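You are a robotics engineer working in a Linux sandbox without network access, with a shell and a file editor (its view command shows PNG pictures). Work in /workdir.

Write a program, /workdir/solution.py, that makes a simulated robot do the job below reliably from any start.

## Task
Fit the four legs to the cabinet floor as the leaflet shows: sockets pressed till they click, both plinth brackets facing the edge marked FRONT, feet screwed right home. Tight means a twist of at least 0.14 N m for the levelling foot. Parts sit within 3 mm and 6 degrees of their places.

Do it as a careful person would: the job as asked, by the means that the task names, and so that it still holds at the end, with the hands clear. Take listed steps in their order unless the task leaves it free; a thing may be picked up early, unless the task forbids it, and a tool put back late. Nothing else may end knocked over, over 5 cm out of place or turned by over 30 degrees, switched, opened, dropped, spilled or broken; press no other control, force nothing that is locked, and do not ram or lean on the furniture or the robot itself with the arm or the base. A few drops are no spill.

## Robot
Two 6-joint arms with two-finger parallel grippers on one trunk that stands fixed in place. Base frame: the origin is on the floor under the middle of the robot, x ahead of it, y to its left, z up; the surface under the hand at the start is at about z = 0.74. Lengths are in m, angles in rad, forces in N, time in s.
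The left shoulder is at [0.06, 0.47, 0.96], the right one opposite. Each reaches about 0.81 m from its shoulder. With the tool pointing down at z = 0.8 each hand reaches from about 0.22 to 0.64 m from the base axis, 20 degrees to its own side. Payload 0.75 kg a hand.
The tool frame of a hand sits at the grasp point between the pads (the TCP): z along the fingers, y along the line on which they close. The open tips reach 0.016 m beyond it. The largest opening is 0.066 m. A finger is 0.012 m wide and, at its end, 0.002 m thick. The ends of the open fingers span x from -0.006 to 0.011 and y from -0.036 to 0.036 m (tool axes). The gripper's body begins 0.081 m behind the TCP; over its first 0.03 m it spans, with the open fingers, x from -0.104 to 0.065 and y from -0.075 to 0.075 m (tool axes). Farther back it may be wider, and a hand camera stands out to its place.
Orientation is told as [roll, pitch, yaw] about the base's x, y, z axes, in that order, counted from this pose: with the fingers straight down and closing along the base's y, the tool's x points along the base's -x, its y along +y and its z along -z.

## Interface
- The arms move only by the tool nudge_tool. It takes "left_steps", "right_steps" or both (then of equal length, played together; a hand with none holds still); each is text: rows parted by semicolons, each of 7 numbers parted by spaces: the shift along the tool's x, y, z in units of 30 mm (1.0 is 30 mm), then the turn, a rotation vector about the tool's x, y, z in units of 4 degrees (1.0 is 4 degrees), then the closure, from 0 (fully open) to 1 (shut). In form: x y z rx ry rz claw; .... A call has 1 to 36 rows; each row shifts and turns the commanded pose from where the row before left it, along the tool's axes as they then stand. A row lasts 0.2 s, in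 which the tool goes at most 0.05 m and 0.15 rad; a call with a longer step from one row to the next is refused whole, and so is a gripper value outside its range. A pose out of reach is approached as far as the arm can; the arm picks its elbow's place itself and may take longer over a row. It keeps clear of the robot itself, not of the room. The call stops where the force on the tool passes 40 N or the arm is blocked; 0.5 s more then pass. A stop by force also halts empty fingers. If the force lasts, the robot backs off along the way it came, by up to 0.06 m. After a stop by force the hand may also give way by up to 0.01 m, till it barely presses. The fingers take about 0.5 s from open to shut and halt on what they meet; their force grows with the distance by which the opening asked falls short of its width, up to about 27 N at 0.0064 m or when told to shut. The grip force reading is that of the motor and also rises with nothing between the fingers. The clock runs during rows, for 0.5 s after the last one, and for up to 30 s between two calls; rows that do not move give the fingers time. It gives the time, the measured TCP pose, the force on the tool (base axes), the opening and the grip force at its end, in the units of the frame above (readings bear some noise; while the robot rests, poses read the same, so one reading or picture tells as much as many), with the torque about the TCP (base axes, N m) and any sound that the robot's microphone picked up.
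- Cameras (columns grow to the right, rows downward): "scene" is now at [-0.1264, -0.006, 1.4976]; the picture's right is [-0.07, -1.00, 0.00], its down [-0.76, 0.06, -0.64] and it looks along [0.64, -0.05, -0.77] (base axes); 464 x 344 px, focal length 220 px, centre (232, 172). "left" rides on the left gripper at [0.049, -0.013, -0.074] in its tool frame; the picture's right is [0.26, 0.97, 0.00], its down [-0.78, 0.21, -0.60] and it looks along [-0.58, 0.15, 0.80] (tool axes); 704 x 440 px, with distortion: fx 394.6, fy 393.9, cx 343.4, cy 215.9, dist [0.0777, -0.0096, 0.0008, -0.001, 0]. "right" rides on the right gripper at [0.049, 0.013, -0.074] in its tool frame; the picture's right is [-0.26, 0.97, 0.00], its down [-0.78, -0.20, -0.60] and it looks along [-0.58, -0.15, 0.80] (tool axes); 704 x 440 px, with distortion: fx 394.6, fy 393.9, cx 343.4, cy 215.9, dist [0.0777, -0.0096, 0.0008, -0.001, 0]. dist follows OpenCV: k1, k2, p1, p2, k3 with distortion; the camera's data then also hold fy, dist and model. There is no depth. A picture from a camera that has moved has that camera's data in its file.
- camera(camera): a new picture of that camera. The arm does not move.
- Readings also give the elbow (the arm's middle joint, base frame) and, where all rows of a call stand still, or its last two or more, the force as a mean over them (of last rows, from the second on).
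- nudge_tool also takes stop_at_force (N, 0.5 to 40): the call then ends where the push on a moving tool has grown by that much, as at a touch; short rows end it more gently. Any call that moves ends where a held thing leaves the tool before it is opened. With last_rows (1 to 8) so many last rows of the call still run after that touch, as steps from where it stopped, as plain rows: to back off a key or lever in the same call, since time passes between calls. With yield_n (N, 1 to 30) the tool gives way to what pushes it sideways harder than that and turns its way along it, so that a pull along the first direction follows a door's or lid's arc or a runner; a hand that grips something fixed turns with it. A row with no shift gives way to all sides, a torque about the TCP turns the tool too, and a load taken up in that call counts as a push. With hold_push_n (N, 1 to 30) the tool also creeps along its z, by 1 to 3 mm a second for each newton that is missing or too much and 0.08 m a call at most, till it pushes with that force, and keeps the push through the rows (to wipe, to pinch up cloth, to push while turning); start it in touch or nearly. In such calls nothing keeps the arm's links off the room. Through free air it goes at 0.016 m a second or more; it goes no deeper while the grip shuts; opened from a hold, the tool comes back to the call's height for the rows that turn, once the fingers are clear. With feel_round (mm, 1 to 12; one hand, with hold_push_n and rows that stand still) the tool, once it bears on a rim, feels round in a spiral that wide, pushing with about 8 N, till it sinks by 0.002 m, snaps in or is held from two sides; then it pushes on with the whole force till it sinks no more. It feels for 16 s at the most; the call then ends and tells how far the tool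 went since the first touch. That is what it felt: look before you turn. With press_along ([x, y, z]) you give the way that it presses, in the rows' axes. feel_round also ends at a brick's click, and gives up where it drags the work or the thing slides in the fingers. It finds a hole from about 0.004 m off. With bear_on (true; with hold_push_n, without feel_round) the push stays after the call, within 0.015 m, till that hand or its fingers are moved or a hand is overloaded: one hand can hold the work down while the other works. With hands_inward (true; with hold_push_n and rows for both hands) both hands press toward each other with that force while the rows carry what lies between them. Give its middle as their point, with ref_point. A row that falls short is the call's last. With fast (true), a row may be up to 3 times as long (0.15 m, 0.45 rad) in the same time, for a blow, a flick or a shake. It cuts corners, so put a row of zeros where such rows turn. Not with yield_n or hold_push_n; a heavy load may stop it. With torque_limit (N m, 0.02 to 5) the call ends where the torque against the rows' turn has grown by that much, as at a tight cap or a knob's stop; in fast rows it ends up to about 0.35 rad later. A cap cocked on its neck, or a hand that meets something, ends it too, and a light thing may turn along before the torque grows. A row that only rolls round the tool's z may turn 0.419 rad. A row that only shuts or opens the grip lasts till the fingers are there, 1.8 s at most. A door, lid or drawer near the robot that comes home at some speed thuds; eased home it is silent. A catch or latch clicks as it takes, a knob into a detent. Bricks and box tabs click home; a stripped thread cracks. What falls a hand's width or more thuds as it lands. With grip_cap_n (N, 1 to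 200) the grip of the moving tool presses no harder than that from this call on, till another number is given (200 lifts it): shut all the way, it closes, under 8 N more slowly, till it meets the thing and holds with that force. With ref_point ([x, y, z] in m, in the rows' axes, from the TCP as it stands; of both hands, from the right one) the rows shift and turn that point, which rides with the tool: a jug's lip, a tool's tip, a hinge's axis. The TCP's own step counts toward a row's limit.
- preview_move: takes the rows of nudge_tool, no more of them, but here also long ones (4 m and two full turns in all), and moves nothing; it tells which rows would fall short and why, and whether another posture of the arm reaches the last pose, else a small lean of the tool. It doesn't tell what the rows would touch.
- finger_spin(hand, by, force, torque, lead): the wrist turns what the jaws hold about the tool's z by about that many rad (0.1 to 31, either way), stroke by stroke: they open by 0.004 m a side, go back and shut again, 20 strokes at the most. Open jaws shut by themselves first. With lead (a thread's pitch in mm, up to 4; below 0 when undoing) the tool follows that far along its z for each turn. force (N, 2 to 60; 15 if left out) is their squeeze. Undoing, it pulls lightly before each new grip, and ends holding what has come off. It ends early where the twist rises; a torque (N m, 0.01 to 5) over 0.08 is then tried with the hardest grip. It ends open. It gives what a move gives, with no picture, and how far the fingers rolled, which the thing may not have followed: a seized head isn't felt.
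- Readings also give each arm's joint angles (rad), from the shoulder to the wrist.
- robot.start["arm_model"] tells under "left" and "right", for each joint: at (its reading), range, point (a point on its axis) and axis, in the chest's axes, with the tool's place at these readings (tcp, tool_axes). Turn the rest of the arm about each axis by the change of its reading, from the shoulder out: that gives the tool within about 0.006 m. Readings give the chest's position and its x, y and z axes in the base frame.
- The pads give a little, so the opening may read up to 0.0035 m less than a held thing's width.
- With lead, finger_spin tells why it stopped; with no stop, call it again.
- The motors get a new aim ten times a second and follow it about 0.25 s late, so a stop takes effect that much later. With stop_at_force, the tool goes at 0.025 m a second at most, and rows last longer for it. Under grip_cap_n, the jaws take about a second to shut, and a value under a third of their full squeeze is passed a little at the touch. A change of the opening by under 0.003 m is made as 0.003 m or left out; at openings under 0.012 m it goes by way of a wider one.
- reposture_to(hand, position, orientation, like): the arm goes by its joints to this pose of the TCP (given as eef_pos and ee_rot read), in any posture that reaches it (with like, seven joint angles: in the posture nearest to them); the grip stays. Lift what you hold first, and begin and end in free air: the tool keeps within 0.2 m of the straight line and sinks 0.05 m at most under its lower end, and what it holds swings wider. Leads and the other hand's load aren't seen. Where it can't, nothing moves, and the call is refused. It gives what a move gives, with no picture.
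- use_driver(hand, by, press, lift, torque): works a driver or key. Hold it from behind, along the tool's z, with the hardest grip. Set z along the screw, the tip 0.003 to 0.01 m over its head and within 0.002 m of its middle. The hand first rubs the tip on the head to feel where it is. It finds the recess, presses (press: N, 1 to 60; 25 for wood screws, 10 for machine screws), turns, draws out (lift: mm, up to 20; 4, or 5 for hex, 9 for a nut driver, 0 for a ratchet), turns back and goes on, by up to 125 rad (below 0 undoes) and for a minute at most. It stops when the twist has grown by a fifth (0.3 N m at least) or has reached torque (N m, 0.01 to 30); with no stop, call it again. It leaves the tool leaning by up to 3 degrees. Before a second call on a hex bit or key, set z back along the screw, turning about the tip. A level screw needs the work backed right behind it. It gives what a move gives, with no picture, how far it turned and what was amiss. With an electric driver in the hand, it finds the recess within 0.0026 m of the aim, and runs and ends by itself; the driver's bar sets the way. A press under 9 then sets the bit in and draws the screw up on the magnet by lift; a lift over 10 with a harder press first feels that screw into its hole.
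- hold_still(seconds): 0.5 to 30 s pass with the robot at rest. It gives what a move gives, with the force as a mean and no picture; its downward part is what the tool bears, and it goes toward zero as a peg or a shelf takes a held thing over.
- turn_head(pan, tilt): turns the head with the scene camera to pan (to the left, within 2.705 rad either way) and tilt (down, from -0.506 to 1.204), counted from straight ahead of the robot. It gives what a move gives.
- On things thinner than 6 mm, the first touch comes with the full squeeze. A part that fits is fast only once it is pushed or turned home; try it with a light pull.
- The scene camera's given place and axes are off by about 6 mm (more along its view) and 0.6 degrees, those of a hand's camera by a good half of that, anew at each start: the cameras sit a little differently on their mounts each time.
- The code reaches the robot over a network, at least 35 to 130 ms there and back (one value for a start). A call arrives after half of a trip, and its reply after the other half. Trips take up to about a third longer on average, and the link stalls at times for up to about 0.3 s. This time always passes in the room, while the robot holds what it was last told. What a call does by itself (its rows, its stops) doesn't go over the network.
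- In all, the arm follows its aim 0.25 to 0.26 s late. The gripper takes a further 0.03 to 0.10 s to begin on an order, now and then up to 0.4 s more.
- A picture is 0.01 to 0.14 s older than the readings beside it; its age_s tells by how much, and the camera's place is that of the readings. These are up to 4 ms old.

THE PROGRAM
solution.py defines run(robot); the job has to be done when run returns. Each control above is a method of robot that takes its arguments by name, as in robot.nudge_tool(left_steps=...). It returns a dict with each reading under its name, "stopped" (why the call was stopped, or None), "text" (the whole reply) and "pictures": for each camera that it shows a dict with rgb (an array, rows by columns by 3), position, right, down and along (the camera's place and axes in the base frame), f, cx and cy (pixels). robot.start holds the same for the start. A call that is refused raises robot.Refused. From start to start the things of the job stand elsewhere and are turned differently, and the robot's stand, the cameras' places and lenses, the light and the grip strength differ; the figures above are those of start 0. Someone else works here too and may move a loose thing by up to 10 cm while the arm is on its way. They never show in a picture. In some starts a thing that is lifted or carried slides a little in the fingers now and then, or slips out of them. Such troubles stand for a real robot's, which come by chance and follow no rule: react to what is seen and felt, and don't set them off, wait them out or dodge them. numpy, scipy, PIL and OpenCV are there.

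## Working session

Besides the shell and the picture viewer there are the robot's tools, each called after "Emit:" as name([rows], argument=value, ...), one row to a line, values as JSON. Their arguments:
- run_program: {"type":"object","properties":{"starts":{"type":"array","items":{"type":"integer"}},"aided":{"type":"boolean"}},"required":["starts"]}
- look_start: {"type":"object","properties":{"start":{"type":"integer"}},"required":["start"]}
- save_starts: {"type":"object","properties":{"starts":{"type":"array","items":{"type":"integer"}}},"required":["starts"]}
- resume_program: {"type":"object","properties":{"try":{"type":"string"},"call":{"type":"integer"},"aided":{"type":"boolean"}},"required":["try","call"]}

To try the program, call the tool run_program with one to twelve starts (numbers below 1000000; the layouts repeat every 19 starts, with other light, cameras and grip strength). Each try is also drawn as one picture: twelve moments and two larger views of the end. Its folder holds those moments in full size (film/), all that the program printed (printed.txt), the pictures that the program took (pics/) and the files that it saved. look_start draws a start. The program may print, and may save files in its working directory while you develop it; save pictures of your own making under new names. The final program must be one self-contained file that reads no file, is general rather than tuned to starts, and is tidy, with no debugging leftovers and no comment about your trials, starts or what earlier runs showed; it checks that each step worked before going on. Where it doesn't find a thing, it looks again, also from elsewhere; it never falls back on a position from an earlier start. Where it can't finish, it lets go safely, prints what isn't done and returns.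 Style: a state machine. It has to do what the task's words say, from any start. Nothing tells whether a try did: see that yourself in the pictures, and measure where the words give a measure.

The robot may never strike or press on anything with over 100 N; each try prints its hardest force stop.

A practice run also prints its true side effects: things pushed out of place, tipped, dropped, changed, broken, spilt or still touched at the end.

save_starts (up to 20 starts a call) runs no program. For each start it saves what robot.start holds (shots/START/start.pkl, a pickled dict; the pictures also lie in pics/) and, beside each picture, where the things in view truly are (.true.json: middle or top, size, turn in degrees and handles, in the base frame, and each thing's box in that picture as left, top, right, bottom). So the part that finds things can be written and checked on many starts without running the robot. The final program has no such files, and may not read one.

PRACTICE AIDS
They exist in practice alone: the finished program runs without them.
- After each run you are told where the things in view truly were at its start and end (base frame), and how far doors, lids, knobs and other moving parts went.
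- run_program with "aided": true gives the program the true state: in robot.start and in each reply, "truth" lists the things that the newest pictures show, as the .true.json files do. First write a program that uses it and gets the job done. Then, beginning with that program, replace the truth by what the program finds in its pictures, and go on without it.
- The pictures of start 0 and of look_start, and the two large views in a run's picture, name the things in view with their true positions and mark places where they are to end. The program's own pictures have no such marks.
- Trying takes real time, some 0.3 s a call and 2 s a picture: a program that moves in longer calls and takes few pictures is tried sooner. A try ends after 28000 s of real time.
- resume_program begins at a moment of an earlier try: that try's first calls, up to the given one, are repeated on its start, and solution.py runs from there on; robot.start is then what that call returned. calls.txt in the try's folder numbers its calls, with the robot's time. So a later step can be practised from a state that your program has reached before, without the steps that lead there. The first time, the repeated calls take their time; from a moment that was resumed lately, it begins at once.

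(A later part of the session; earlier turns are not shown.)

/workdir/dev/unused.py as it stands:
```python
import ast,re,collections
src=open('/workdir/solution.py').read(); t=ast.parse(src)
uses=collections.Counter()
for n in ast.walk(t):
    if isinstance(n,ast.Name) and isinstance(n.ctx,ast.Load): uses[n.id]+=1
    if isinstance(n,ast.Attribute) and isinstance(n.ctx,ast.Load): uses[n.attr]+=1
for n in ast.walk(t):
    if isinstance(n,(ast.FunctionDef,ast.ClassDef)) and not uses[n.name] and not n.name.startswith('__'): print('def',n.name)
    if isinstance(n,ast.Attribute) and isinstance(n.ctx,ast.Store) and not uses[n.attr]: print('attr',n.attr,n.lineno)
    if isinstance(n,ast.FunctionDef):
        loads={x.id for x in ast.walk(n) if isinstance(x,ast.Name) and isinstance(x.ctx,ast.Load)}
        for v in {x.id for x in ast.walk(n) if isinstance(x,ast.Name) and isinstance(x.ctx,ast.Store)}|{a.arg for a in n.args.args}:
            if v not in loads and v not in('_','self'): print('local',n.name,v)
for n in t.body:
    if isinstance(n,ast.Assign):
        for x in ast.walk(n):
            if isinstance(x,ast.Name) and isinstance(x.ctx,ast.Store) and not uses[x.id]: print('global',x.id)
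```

```bash
cd /workdir && cat src/65_worker.py
```

```text
# ----------------------------------------------------------------------------
# The moves and checks that the states of the job share
# ----------------------------------------------------------------------------

# Hand poses for the left arm, mirrored for the right: x, y, z, yaw, tilt.
FLOOR_VIEWS = [(-0.20, 0.11, 0.20, -10, 0), (-0.15, 0.10, 0.13, -35, 0), (-0.12, 0.13, 0.10, -10, 18),
               (-0.15, 0.04, 0.10, 25, 0), (-0.05, 0.14, 0.12, -65, 10)]
STOCK_VIEWS = [(0.27, 0.21, 0.96, 0, 0), (0.27, 0.36, 0.96, 0, 0), (0.45, 0.35, 0.96, 0, 0), (0.45, 0.21, 0.96, 0, 0)]
SIDE_VIEWS = [(-0.075, 0, 0.05, 0, 20), (-0.05, 0.02, 0.06, 0, 10), (-0.09, -0.02, 0.06, 0, 15)]
PARKED = (0.28, 0.36, 0.98, 0, 0)
# The search for a seat: bearings of the spots round it, from the arm's own, and the circles that are made
# on each spot, as radius in mm, share of the doubt in the part's yaw and push in N.
BEARINGS = np.array([90, -90, 30, -150, 150, -30]) * DEG
CIRCLES = [(2, 0, 4), (3.5, 0, 5), (3.5, 0, 7), (3.5, 1, 7), (3.5, -1, 7)]
EMPTY_HEIGHT = 0.865
MOST_SETBACKS = 40


def view_for(arm, view, origin=np.eye(4)):
    x, y, z, yaw, tilt = view
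    return arm.within_reach(origin @ tool_at((x, arm.sign * y, z), arm.sign * yaw * DEG, tilt * DEG), 0.95)


def view_of(arm, spot, yaw):
    """A pose from which the hand's camera has a spot of the table in the middle of its picture."""
    view = tool_at((0, 0, 0.93), yaw - arm.sign * 15 * DEG)
    middle = arm.sited(arm.lens, view).on_plane(arm.lens.centre, TABLE_HEIGHT + 0.025)[0]
    return arm.within_reach(shifted(view, (*np.clip(spot[:2] - middle[:2], (0.19, -0.48), (0.65, 0.48)), 0)), 0.95)


class Dropped(Exception):
    """The part has left the fingers."""


class Stuck(Exception):
    """The job cannot go on."""


class Worker:
    """arm is the arm at work, part what it works on, and grip the tool's pose in that part's frame.
    While the part is carried, holding is the opening at which the fingers took it."""

    def __init__(self, robot):
        self.robot = robot
        self.arms = [Arm(robot, "left"), Arm(robot, "right")]
        self.bench = self.arm = self.part = self.grip = None
        self.holding = self.last_held = None
        self.setbacks = 0

    def setback(self, what):
        print("Setback:", what)
        log("SETBACK", what)  #dbg
        self.setbacks += 1
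        if self.setbacks > MOST_SETBACKS:
            raise Stuck("too many setbacks")

    # Getting about

    def bulk(self):
        """Points on the hand and on what it holds."""
        return np.vstack([HAND, moved(inverse(self.grip), self.part.kind.corners)]) if self.holding else HAND

    def park(self, arm):
        if arm.claw < 1 and (abs(arm.pose[1, 3]) < 0.3 or arm.pose[2, 3] < 0.93):
            arm.move(*way_over(arm, view_for(arm, PARKED), self.bench.terrain(0.016), HAND, EMPTY_HEIGHT))

    def travel(self, arm, target):
        """Takes an arm over everything to the target, after the other one has made way."""
        self.park(self.arms[arm is self.arms[0]])
        path = [target]
        if apart(arm.pose, target) > 0.03 or np.linalg.norm(gap(arm.pose, target)[3:]) > 10 * DEG:
            path = way_over(arm, target, self.bench.terrain(0.016), self.bulk(), 0 if self.holding else EMPTY_HEIGHT)
        path = chaos(self, arm, path)  #dbg
        arrived = arm.move(*path, speed=0.12 if self.holding else 0.2)
        self.check_hold()
        if not arrived:
            self.setback("the %s arm was stopped on its way" % arm.side)
            arm.move(raised(arm.pose, 0.04))
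            self.travel(arm, target)

    # Looking

    def overview(self):
        """A picture of the head camera and the floor's pose in it; the head turns till it is found."""
        for pan, tilt in (None, None), (0, 0.85), (0.25, 0.7), (-0.25, 1.0):
            if pan is not None:
                self.robot.turn_head(pan=pan, tilt=tilt)
            picture = Picture(self.robot.camera(camera="scene")["pictures"]["scene"])
            floor = find_floor(picture)
            if floor is not None:
                return picture, floor
        raise Stuck("the cabinet floor was not found")

    def track_floor(self, arm, picture):
        """Measures the floor in the arm's picture, and tells whether it was there. If not, it is sought anew."""
        bench = self.bench
        bench.survey.loosen(2, 0.6)
        if bench.sight_floor(arm, picture):
            return True
        self.setback("the floor is not where it was")
        self.travel(arm, view_for(arm, PARKED))
        bench.survey.loosen(15, 3, self.overview()[1])
        for view in FLOOR_VIEWS[:2]:
            self.travel(arm, view_for(arm, view, frame(bench.floor[:3, 3] + 0.04 * UP)))
            bench.sight_floor(arm, self.past_part(arm.look()))
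        return False

    def past_part(self, picture):
        """The picture of the arm at work, with a screen for what it holds."""
        if self.holding:
            picture.screens.append((self.part.kind.shape, inverse(self.arm.mount) @ inverse(self.grip), 0.002))
        return picture

    def viewpoint(self, part, behind=0.012):
        """Where the open hand stands clear above a part that it is to take, and has it in full view."""
        target = part.pose @ self.grip
        rise = moved(part.pose, part.kind.corners)[:, 2].max() + 0.016 - moved(target, HAND)[:, 2].min()
        view = target @ frame((behind, 0, -rise))
        view = self.arm.within_reach(raised(view, target[2, 3] + rise - view[2, 3]))
        return raised(view, max(0.014 - self.bench.terrain().clearance(view, HAND), 0))

    def lookout(self, above, place):
        """A pose near the given one from where the camera can well measure a place on the floor."""
        arm, terrain, rated = self.arm, self.bench.terrain(), []
        for turn in (0, 30, -30, 60, -60, 90, -90):
            turned = frame(above[:3, 3], exp_rot(turn * DEG * UP) @ above[:3, :3])
            back = unit(turned[:3, 0] * (1, 1, 0))
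            for behind, aside in np.mgrid[0:0.17:0.04, -0.04:0.05:0.04].reshape(2, -1).T:
                view = arm.within_reach(shifted(turned, behind * back + aside * np.cross(UP, back)), 0.96)
                view = raised(view, max(0.012 - terrain.clearance(view, self.bulk()), 0))
                cost = 10 * apart(view, above) + abs(turn) / 20 + effort(arm, view[None], terrain)[0] / 5
                if self.holding:
                    cost += 60 * max(self.bench.edge + 0.05 - view[0, 3], 0)
                if cost < min([entry[0] for entry in rated], default=np.inf):
                    cost += self.bench.blur(self.past_part(arm.sited(arm.lens, view)), place[:3, 3])
                    rated.append((cost, view))
        log("lookout", [(round(c, 1), round(apart(v, above), 3)) for c, v in sorted(rated, key=lambda e: e[0])[:1]])  #dbg
        return min(rated, key=lambda entry: entry[0], default=(0, above))[1]

    def measure_grip(self, picture):
        """Finds how the part lies between the fingers; it may have slid along them or swung round their line."""
        arm, kind = self.arm, self.part.kind
        pads = transport(self.grip @ frame(PAD))
        spin = transport(frame(moved(self.grip, PAD)))[:, 5] * (4 if kind is BRACKET else 1) * DEG
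        for wider in (1, 3):
            sigma = np.r_[2.5e-3 * wider, 0.7e-3, 2.5e-3 * wider, 1 * DEG, 3 * DEG * wider, 0.5 * DEG]
            doubt = pads @ np.diag(sigma ** 2) @ pads.T + np.outer(spin, spin) * wider
            fit = locate(picture, kind.shape, inverse(arm.mount) @ inverse(self.grip), doubt, 1500 * wider)
            log("held", kind.name, round(fit.match, 2), int(fit.support), f6(gap(inverse(self.grip), arm.mount @ fit.pose)), arm.opening)  #dbg
            if fit.match > 0.7:
                break
        shot(picture, "held", [(kind.shape, fit.pose)])  #dbg
        if fit.match > 0.5:
            self.grip = inverse(arm.mount @ fit.pose)

    def find_tenon(self, tube):
        """Looks how a standing tube's square end is turned, and tells whether that showed."""
        self.travel(self.arm, self.viewpoint(tube, behind=0.07))
        picture = self.arm.look()
        turn = self.bench.tenon_turn(picture, tube) if self.bench.confirm(picture, tube) else None
        if turn is not None:
            tube.pose, self.grip = tube.pose @ upright(yaw=turn), upright(yaw=-turn) @ self.grip
        return turn is not None

    def side_view(self, part):
        """Looks from the front for a part on its leg. Gives the twist by which it is off its place, or None."""
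        bench, kind = self.bench, part.kind
        arm = self.arms[part.leg[1] < 0]
        for view, turn in zip(SIDE_VIEWS, (10, 20, 35)):
            sigma = spread(1.5, 5, 0.4, turn if kind is BRACKET else 1)
            view = view_for(arm, view, bench.floor @ on_leg(part.leg, part.place[2, 3] + kind.centre[2]))
            self.travel(arm, raised(view, max(0.012 - bench.terrain().clearance(view, HAND), 0)))
            picture = arm.look()
            if bench.blur(picture, part.place[:3, 3]) < 10 and not self.track_floor(arm, picture):
                continue
            fit, seen = bench.examine(picture, bench.placed(part), sigma)
            log("side", kind.name, round(fit.match, 2), int(fit.support), f6(gap(bench.floor @ part.place, seen)))  #dbg
            shot(picture, "side", [(kind.shape, fit.pose)])  #dbg
            if fit.match > 0.55 and fit.support > 40:
                return gap(bench.floor @ part.place, seen)
        return None

    def look_at(self, spot, yaw):
        """A picture of a spot of the table, from the side that the yaw tells, in degrees.
        Where it shows the floor well, that puts the camera's place right."""
        arm, bench = self.arms[int(spot[1] < 0)], self.bench
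        self.travel(arm, view_of(arm, spot, yaw * DEG))
        picture = arm.look()
        if bench.blur(picture, bench.floor[:3, 3]) < 10:
            bench.survey.loosen(2, 0.6)
            bench.sight_floor(arm, picture)
        return picture

    # Taking hold and letting go

    def close_on(self, arm, part, squeeze=FULL_SQUEEZE):
        """Comes down round a part and shuts the fingers; if they do not find it, they open and rise again."""
        target, width, opening = part.pose @ self.grip, part.kind.width(self.grip), FULL_OPENING
        approach = target @ frame((0, 0, -0.014))
        if self.bench.crowding(part, target[None], [width]) > 0:
            opening = snug(width)
            arm.grip(opening)
            arm.move(self.viewpoint(part, behind=0), speed=0.1)
        for _ in range(3):
            arm.move(approach, speed=0.1)
            if apart(arm.pose, approach) < 0.008:
                arm.line_up(target, PAD, (0.005, 0, 0, 0, 0), 0.002)
            log("close_on", f6(gap(target, arm.pose)), round(width, 4), round(opening, 3))  #dbg
            if apart(arm.pose, target) < 0.005:
                arm.grip(0, squeeze)
                if -0.006 < arm.opening - width < 0.002:
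                    return True
                break
        arm.grip(opening)
        arm.move(approach, raised(approach, 0.04), speed=0.1)
        arm.grip(FULL_OPENING)
        return False

    def take_hold(self, part, arm=None, squeeze=FULL_SQUEEZE):
        """Grips a fitted part as uprightly as an arm can; a foot dead on its axis, for turning."""
        kind, bench = part.kind, self.bench
        grips = np.array([tool_at((0, 0, 0.005), turn * DEG) for turn in ALL_ROUND]) if kind is FOOT else kind.grips
        costs = {one: effort(one, part.pose @ grips, bench.terrain_round(part)) + 2 * kind.misfit(grips)
                 for one in ([arm] if arm else self.arms)}
        self.arm = arm = min(costs, key=lambda one: costs[one].min())
        self.grip = grips[costs[arm].argmin()]
        for _ in range(3 if costs[arm].min() < np.inf else 0):
            self.travel(arm, self.lookout(self.viewpoint(bench.placed(part)), part.place))
            if self.track_floor(arm, arm.look()):
                self.travel(arm, self.viewpoint(bench.placed(part)))
                if self.close_on(arm, part, squeeze):
                    return True
        return False

    def let_go(self, arm):
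        self.holding = None
        arm.grip(FULL_OPENING)
        arm.move(raised(arm.pose, 0.025), speed=0.08)

    def check_hold(self):
        if self.holding:
            if self.arm.opening < self.holding - 0.006:
                raise Dropped
            self.last_held = self.arm.pose[:3, 3]

    # Putting in

    def seek(self, mouth, radius):
        """Tries the part on the mouth of its seat, then on spots round that, and tells whether it went in.
        It is lifted from spot to spot, as the arm is too soft to drag it sideways."""
        outward = self.arm.wrist(mouth @ self.grip)
        spots = [(0, 0), *ring_points(radius, np.arctan2(outward[1], outward[0]) + BEARINGS)]
        return any(self.work_in(shifted(mouth, (x, y, 0))) for x, y in spots)

    def work_in(self, mouth):
        """Brings the part down on a spot, and circles it there under a light push till it sinks in."""
        arm, kind, clicks = self.arm, self.part.kind, self.arm.clicks
        arm.land(raised(mouth @ self.grip, -0.001))
        self.check_hold()
        depth = 0.0
        for radius, turn, push in CIRCLES:
            ring = ring_points(radius / 1e3, np.arange(8) * np.pi / 4)
            arm.press(*[mouth @ upright(x, y, -0.001 - max(depth, 0), turn * kind.yaw_doubt) @ self.grip
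                        for x, y in [(0, 0), *ring, (0, 0)]], push=push)
            self.check_hold()
            depth = mouth[2, 3] + self.grip[2, 3] - arm.pose[2, 3]
            log("height", f6(np.r_[arm.pose[:3, 3] - (mouth @ self.grip)[:3, 3], gap(mouth @ self.grip, arm.pose)[3:]]), arm.force, arm.clicks)  #dbg
            if depth > min(0.3 * kind.lead, 0.008) or arm.clicks > clicks:
                return True
        arm.follow(raised(mouth @ self.grip, 0.02), speed=0.05)
        return False

    def bear_down(self, target, clicks):
        """Presses harder and harder till a socket clicks, or another part is all the way down."""
        arm, kind = self.arm, self.part.kind
        for push in kind.pushes:
            steady = arm.press(raised(target, max(arm.pose[2, 3] - target[2, 3] - 0.004, 0)), push=push)
            down = arm.pose[2, 3] - target[2, 3] < 0.002
            log("height", f6(np.r_[arm.pose[:3, 3] - target[:3, 3], gap(target, arm.pose)[3:]]), arm.force, arm.clicks)  #dbg
            if not steady or (arm.clicks > clicks if kind is SOCKET else down):
                break
        arm.press(target)
        return down or arm.clicks > clicks

    def push_plate(self, arm, bracket, turn):
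        """Pushes two fingertips straight on a bracket's plate, which leaves it turned that far from its place."""
        pose = self.bench.placed(bracket).pose @ upright(yaw=turn)
        touch = pose @ tool_at((BRACKET.corners[:, 0].min(), 0, 0.007), 0, 30 * DEG) @ frame(-FINGERTIP)
        arm.grip(0.034)
        for distance in (0.03, 0.02, 0.014):
            arm.move(shifted(touch, -distance * pose[:3, 0]))
        arm.follow(shifted(touch, 0.004 * pose[:3, 0]), speed=0.02)
        log("squared", f6(gap(touch, arm.pose)), arm.force)  #dbg
        arm.follow(shifted(touch, -0.02 * pose[:3, 0]), speed=0.04)
        arm.grip(FULL_OPENING)
```

```bash
cd /workdir && cat src/70_job.py; cat tmp/chaos.py
```

```text
# ----------------------------------------------------------------------------
# The job, as a state machine: each state is a method that returns the next one
# ----------------------------------------------------------------------------

STROKE, LIGHT_SQUEEZE, TIGHT = 4.1, 8, 0.25
PUSH_TURN = 7 * DEG
MOST_CHOICES = 90


class Job(Worker):
    """place is the held part's goal in the floor's frame, and leg that goal's leg, if it is a seat.
    tries is how often the part may yet be tried there before it is set down and taken anew.
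    drawn tells whether the floor has been drawn nearer from its origin, and trouble where a part was lost."""

    def __init__(self, robot):
        super().__init__(robot)
        self.origin = self.place = self.leg = None
        self.drawn = False
        self.trouble, self.failed_grips = [], []
        self.choices = self.tries = 0

    def run(self):
        state = self.survey
        state = getattr(self, "first", state)  #dbg
        while state:
            checkpoint(self, state)  #dbg
            try:
                state = state()
            except Dropped:
                state = self.recover
            except (Stuck, self.robot.Refused, np.linalg.LinAlgError) as reason:
                print("Stopping:", reason)
                log(traceback.format_exc())  #dbg
                state = None if state == self.withdraw else self.withdraw
        undone = ["%s of the %s leg" % (kind.name, name) for kind in KINDS for leg, name in zip(kind.legs, LEG_NAMES)
                  if not (self.bench and self.bench.done(kind, leg))]
        print("Not done: " + ", ".join(undone) if undone else "All four legs are fitted.")

    # Finding things

    def survey(self):
        """Finds the floor with the head camera, then calibrates each arm on it."""
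        for arm in self.arms:
            arm.move(view_for(arm, PARKED))
        picture, floor = self.overview()
        self.bench = bench = Bench(Survey(self.arms, floor), find_leaflet(picture), find_table_edge(picture, floor))
        for arm in self.arms:
            mounted, seen = False, 0
            for view in FLOOR_VIEWS:
                arm.move(view_for(arm, view, frame(bench.floor[:3, 3])))
                mounted = mounted or arm.find_mount()
                picture = arm.look()
                seen += bench.sight_floor(arm, picture)
                if view is FLOOR_VIEWS[0]:
                    bench.balance(arm, picture)
            self.park(arm)
            if not mounted or seen < len(FLOOR_VIEWS) - 1:
                self.setback("the %s hand's camera did not find the floor or its fingers" % arm.side)
                return self.survey
        self.origin = bench.floor
        return self.take_stock

    def take_stock(self):
        """Finds the parts where they are laid out."""
        for arm in self.arms:
            for view in STOCK_VIEWS:
                if self.bench.missing():
                    self.travel(arm, view_for(arm, view))
                    self.bench.take_stock(arm.look())
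        return self.search

    def search(self):
        """Looks for missing parts: first where the trouble was, then all over the table. Whatever
        has the colour of one and is not accounted for gets a look from three sides."""
        bench, studied = self.bench, []

        def remoteness(spot):
            return min((np.linalg.norm(spot[:2] - at[:2]) for at in self.trouble), default=0)

        spots = sorted(np.mgrid[bench.edge + 0.05:0.82:0.14, -0.42:0.43:0.14].reshape(2, -1).T, key=remoteness)
        looks = [(spot, yaw) for yaw in (0, 40, -40) for spot in self.trouble]
        for view in looks + [(spot, yaw) for yaw in (0, 30) for spot in spots]:
            if not bench.missing():
                return self.choose
            picture = self.look_at(*view)
            if not self.trouble:
                bench.take_stock(picture)
            for kind in bench.missing():
                for spot in sorted(bench.clue(picture, kind).spots(), key=remoteness):
                    fresh = all(np.linalg.norm(spot - other) > 0.04 for other in studied)
                    if fresh and kind in bench.missing() and np.linalg.norm(spot[:2] - view[0][:2]) < 0.16:
                        studied.append(spot)
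                        bench.find_stray([self.look_at(spot, yaw) for yaw in (-45, 0, 45)], kind, spot)
        raise Stuck("not found: " + ", ".join(kind.name for kind in bench.missing()))

    def recover(self):
        """Opens the hand that has lost its part, and goes looking for that."""
        self.holding = None
        self.trouble = [self.arm.pose[:3, 3], self.last_held]
        self.setback("a %s slipped out" % self.part.kind.name)
        self.arm.grip(FULL_OPENING)
        return self.search

    # Moving parts

    def choose(self):
        """Takes the steps in the leaflet's order, each with the part, hand and grip that come easiest."""
        bench, self.choices = self.bench, self.choices + 1
        if self.choices > MOST_CHOICES:
            raise Stuck("the job makes no headway")
        self.part = next((part for part in bench.parts if part.leg and not part.fast), None)
        if self.part:
            return self.screw_in if self.part.kind is FOOT else self.press_home
        kind = next((kind for kind in KINDS if bench.open_legs(kind)), None)
        if kind is None:
            return self.square_brackets
        if not self.ready_legs(kind):
            return self.slide_floor
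        parts = bench.loose(kind)
        in_the_way = list(filter(bench.in_the_way, parts))
        routes = self.routes(kind, parts, in_the_way)
        ways = [(*routes.take(bench, part, self.failed_grips), part) for part in parts]
        cost, self.arm, self.grip, self.part = min(
            ways, key=lambda way: way[0] + 15 * apart(way[3].pose, bench.floor) - 100 * (way[3] in in_the_way))
        log("chosen", kind.name, self.arm.side, round(cost, 1), xyz(self.part.pose), "tilt", round(np.arccos(-self.grip[2, 2]) / DEG), "tool", round(np.arccos(-(self.part.pose @ self.grip)[2, 2]) / DEG))  #dbg
        if cost == np.inf:
            raise Stuck("no way to take a " + kind.name)
        return self.pick

    def pick(self):
        """Finds the part again from just above it, takes it and lifts it clear."""
        arm, part, bench = self.arm, self.part, self.bench
        unsure = part.kind is TUBE and not part.racked
        if unsure and part.erect:
            unsure = not (self.find_tenon(part) or bench.on_floor(part.pose))
        self.tries = 0 if unsure else 2
        for _ in range(3):
            expected = part.pose
            self.travel(arm, self.viewpoint(part))
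            if not bench.confirm(arm.look(), part):
                return self.lose(part, "a %s is not where it was" % part.kind.name)
            if apart(expected, part.pose) < 0.01:
                break
        tool = part.pose @ self.grip[None]
        if strain(arm, tool) + bench.crowding(part, tool, [part.kind.width(self.grip)]) == np.inf:
            self.setback("a %s needs another grip" % part.kind.name)
            return self.choose
        if not self.close_on(arm, part):
            self.failed_grips.append(part.pose @ self.grip)
            return self.lose(part, "the fingers did not get hold of a " + part.kind.name)
        self.grip = nudged(self.grip, gap(part.pose @ self.grip, arm.pose) * (1, 0, 1, 0, 1, 0))
        bench.known.remove(part)
        self.holding, self.last_held, self.place = arm.opening, part.middle, None
        arm.move(raised(arm.pose, 0.012 + part.racked * STEM_LENGTH), speed=0.06)
        self.check_hold()
        self.measure_grip(arm.look())
        return self.carry

    def carry(self):
        """Brings the part over its next place, and from there measures both it and the floor."""
        arm, kind, bench = self.arm, self.part.kind, self.bench
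        for _ in range(5):
            if self.place is None or not self.feasible():
                cost, self.place, self.leg = self.routes(kind, [self.part]).put(arm, self.grip, self.tries == 0)
                log("place", round(cost, 1), self.leg, xyz(self.place), "tool", round(np.arccos(-(self.place @ self.grip)[2, 2]) / DEG))  #dbg
                if cost == np.inf:
                    break
            sees_floor = (self.place @ self.grip)[2, 2] < -np.cos(30 * DEG)
            self.travel(arm, self.lookout(self.above_place(), self.place) if sees_floor else self.above_place())
            picture, floor = arm.look(), bench.floor
            self.measure_grip(picture)
            if sees_floor and not self.track_floor(arm, self.past_part(picture)):
                continue
            if apart(floor, bench.floor) < 0.01 and self.feasible():
                self.travel(arm, self.above_place())
                return self.insert if self.leg else self.set_down
        self.setback("a %s cannot be put anywhere as it is held" % kind.name)
        self.failed_grips.append(self.part.pose @ self.grip)
        return self.put_back

    def put_back(self):
        """Brings the part back over the spot that it was taken from."""
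        self.place, self.leg = inverse(self.bench.floor) @ self.part.pose, None
        self.travel(self.arm, raised(self.above_place(), self.part.racked * STEM_LENGTH))
        return self.set_down

    def set_down(self):
        """Stands the part down, for the other hand or for another grip."""
        arm, part, place = self.arm, self.part, self.bench.floor @ self.place
        arm.line_up(place @ self.grip, inverse(self.grip)[:3, 3], (0.010, 0.006, 0.003, 0.003), 0.0025)
        self.check_hold()
        arm.press(raised(place @ self.grip, -0.004))
        log("down", f6(gap(place, arm.pose @ inverse(self.grip))), arm.force)  #dbg
        pose = part.kind.settled(slid(place, arm.pose @ inverse(self.grip)))
        racked, leaning = (flag and apart(place, part.pose) < 0.004 for flag in (part.racked, part.leaning))
        self.bench.known.append(Part(part.kind, pose, racked, leaning, merit=1.0))
        self.let_go(arm)
        return self.choose

    def slide_floor(self):
        """Slides the floor by its front legs with both hands: nearer for the work on the back legs, then back."""
        bench, nearer = self.bench, not self.drawn
        goal = bench.work_place(self.arms, LEGS if nearer else FRONT_LEGS, self.origin)
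        handles = [bench.fitted(TUBE, leg) or bench.fitted(SOCKET, leg) for leg in FRONT_LEGS]
        if distance_to_go(bench.floor, goal) > 0.015 and all(map(self.take_hold, handles, self.arms)):
            floor = bench.floor
            holds = {arm: inverse(floor) @ arm.pose for arm in self.arms}
            shares = np.linspace(0, 1, int(distance_to_go(floor, goal) / 0.007) + 3)[1:]
            move_together({arm: [raised(blend(floor, goal, share) @ hold, -0.002) for share in shares]
                           for arm, hold in holds.items()})
            bench.survey.loosen(5, 2, blend(*(arm.pose @ inverse(hold) for arm, hold in holds.items()), 0.5))
            log("slid", xyz(goal), xyz(bench.floor))  #dbg
        for arm in self.arms:
            if arm.claw > 0:
                self.let_go(arm)
        self.drawn = nearer and distance_to_go(bench.floor, goal) < 0.025
        if nearer and not self.drawn:
            self.setback("the floor did not come along")
        return self.choose

    # Fitting parts

    def insert(self):
        """Works the part into its seat and presses it home."""
        arm, part, kind = self.arm, self.part, self.part.kind
        seat, clicks = self.bench.floor @ self.place, arm.clicks
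        if not self.seek(raised(seat, kind.lead), 0.002 if self.tries > 1 else 0.0035):
            self.setback("a %s did not enter its seat" % kind.name)
            self.place, self.tries = None, self.tries - 1
            return self.carry
        target = slid(seat, arm.pose @ inverse(self.grip)) @ self.grip
        arm.follow(target, speed=0.04)
        home = self.bear_down(target, clicks)
        self.bench.fit_in(part, self.leg, yaw_of(self.place))
        self.let_go(arm)
        part.fast = home and kind is not FOOT
        return self.screw_in if kind is FOOT else self.inspect

    def inspect(self):
        """Looks whether the part that was worked on is all the way down in its seat."""
        part, kind = self.part, self.part.kind
        off = self.side_view(part)
        if off is None or off[2] > kind.mouth - 0.3 * kind.lead:
            return self.lose(part, "a %s is not in its seat" % kind.name)
        part.proud = off[2] * (off[2] > 0.003)
        part.fast = part.fast and part.proud == 0
        if not part.fast:
            self.setback("a %s is not right home" % kind.name)
        return self.choose

    def press_home(self):
        """Takes a part that is not yet home anew, and presses it again."""
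        part = self.part
        if self.take_hold(part):
            part.fast = self.bear_down(self.bench.floor @ part.place @ self.grip, self.arm.clicks)
            part.proud = 0.0
            self.let_go(self.arm)
        return self.inspect

    def screw_in(self):
        """Runs a foot down nearly all of its thread, in long strokes with a light grip."""
        foot = self.part
        if not self.take_hold(foot, squeeze=LIGHT_SQUEEZE):
            return self.inspect
        arm, start, room = self.arm, self.grip @ upright(yaw=-STROKE / 2), STROKE / 2
        while True:
            turn = np.clip((foot.proud - 0.001) / THREAD_PITCH * 2 * np.pi, 0, room)
            free = arm.roll(turn, torque_limit=0.15)
            foot.proud -= turn * THREAD_PITCH / (2 * np.pi)
            log("stroke", round(turn, 2), free, f6(gap(self.bench.placed(foot).pose @ start, arm.pose)))  #dbg
            arm.grip(FULL_OPENING)
            if not free or foot.proud < 0.0012:
                return self.tighten
            arm.centre_on(self.bench.placed(foot).pose @ start)
            arm.grip(0, LIGHT_SQUEEZE)
            room = STROKE

    def tighten(self):
        """Turns the foot on, with the hand centred anew each time, till it has twice withstood the torque."""
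        foot, arm, stops = self.part, self.arm, 0
        for _ in range(8):
            arm.centre_on(raised(self.bench.floor @ foot.place @ self.grip, 0.002))
            reply = self.robot.finger_spin(hand=arm.side, by=2, force=15, torque=TIGHT, lead=1e3 * THREAD_PITCH)
            arm.read(reply)
            log("spun", f6(gap(self.bench.floor @ foot.place @ self.grip, arm.pose)))  #dbg
            arm.grip(FULL_OPENING)
            stops = stops + 1 if "twist" in (reply["stopped"] or "") else 0
            if stops == 2:
                break
        foot.fast, foot.proud = stops == 2, 0.0
        self.let_go(arm)
        return self.inspect

    def square_brackets(self):
        """The brackets turn freely on their tubes, so the last thing is to set each square to the front."""
        for arm, leg in zip(self.arms, FRONT_LEGS):
            bracket = self.bench.fitted(BRACKET, leg)
            for tries_left in range(9, -1, -1):
                off = self.side_view(bracket)
                bracket.fast = off is not None and abs(off[5]) < (2 if tries_left > 3 else 4) * DEG
                if bracket.fast or not tries_left:
                    break
                askew = 0.0 if off is None else off[5]
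                self.push_plate(arm, bracket, askew - np.clip(askew, -PUSH_TURN, PUSH_TURN))
        return self.withdraw

    def withdraw(self):
        """Puts back what is still held, and takes both hands clear."""
        self.setbacks = 0
        if self.holding:
            self.put_back()
            self.set_down()
        for arm in self.arms:
            if arm.claw > 0:
                self.let_go(arm)
        for arm in self.arms if self.bench else []:
            self.park(arm)

    # What the states go by

    def ready_legs(self, kind):
        """The open legs to work on as the floor now lies; the front feet go in once it is back in its place."""
        front_ready = not (self.drawn and kind is FOOT)
        return [leg for leg in self.bench.open_legs(kind) if (front_ready if leg in FRONT_LEGS else self.drawn)]

    def routes(self, kind, parts, without=()):
        bench = self.bench
        terrain = bench.terrain(parts=[part for part in bench.parts if part not in without])
        toppled = not all(part.erect for part in parts)
        return Routes(self.arms, terrain, bench.edge, kind, bench.floor, self.ready_legs(kind), toppled)

    def above_place(self):
        return raised(self.bench.floor @ self.place @ self.grip, 0.02 + (self.part.kind.lead if self.leg else 0))

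    def feasible(self):
        cost = effort(self.arm, self.bench.floor @ self.place @ self.grip[None], self.bench.terrain(), -GRIP_DOUBT)[0]
        return cost + (self.part.kind.misfit(self.grip) if self.leg else 0) < np.inf

    def lose(self, part, why):
        """Gives up what was known of a part that is not as expected, and gives the state that finds it again."""
        self.setback(why)
        if part.racked:
            self.trouble = []
            self.bench.forget_rack()
            return self.take_stock
        self.trouble = [part.middle]
        self.bench.known.remove(part)
        return self.search


def run(robot):
    robot = Tap(robot)  #dbg
    Job(robot).run()
# practice only: lets parts fall on the way, to exercise the recovery
def install_drops(seed, plan, tilt=0.0, rows=(5, 10)):
    rnd = np.random.default_rng(seed); count = {}
    def hook(job, arm, path):
        name = job.part.kind.name
        if len(path) < 4: return path
        count[name] = count.get(name, 0) + 1
        if (name, count[name]) not in plan: return path
        arm.anchor()
        pose, out, poses = arm.true_chain(arm.goal)[0], [], []
        stop = int(rnd.integers(*rows))
        for target in path:
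            way = gap(pose, target)
            n = int(max(np.linalg.norm(way[:3]) / 0.04, np.linalg.norm(way[3:]) / 0.13)) + 1
            poses += [blend(pose, target, (k + 1) / n) for k in range(n)]
            pose = target
        stop = min(stop, len(poses))
        while stop > 2 and poses[stop - 1][0, 3] < job.bench.edge + 0.05: stop -= 1
        if tilt:
            a = rnd.uniform(0, 2 * np.pi); p = poses[stop - 1]
            arm.follow(*poses[:stop])
            arm.follow(frame(p[:3, 3] + 0.012 * UP, exp_rot(tilt * DEG * np.array([np.cos(a), np.sin(a), 0])) @ p[:3, :3]))
            arm.claw = 0.0; arm.send([STILL] * 3)
        else:
            out = [r for p in poses[:stop] for r in arm.rows_to(p)]
            text = arm.steps(out)[arm.side + "_steps"].split("; ")
            text = text[:-2] + [t.rsplit(" ", 1)[0] + " 0.0" for t in text[-2:]]
            arm.read(arm.robot.nudge_tool(**{arm.side + "_steps": "; ".join(text)}))
        log("CHAOS dropped", name, stop, xyz(arm.pose))
        arm.claw = 1.0; arm.send([STILL] * 2)
        job.check_hold()
        return path
    _CHAOS[0] = hook

def run(robot):
    robot = Tap(robot)
    seed = int(abs(robot.start["left_eef_pos"][0] * 1e4 + robot.start["right_eef_pos"][1] * 1e7))
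    r = np.random.default_rng(seed)
    plan = {("socket", int(r.integers(1, 4))), ("socket", int(r.integers(5, 8))), ("tube", int(r.integers(1, 4))), ("tube", int(r.integers(5, 8))),
            ("bracket", int(r.integers(1, 4))), ("foot", int(r.integers(1, 4))), ("foot", int(r.integers(5, 8)))}
    log("plan", sorted(plan))
    install_drops(seed, plan)
    Job(robot).run()
```

```bash
cd /workdir && python3 dev/unused.py; awk 'length>120' solution.py | head; grep -n "dbg\|log(\|shot(\|chaos\|keep(" solution.py | head; cp solution.py tmp/solution_final_060.py; rm -rf tmp/src_060; cp -r src tmp/src_060
```

```text
447:                layers = [np.log(rgb.mean(2) + 25)]
449:                layers = [-np.log(np.minimum(r, b) + 60)]
451:                layers = [2.0 * np.log((g + 20) / (r + 20)), 0.4 * np.log(r + 25)]
453:                layers = [1.5 * np.log((r + 25) / (b + 25)), np.log(g + 25)]
```

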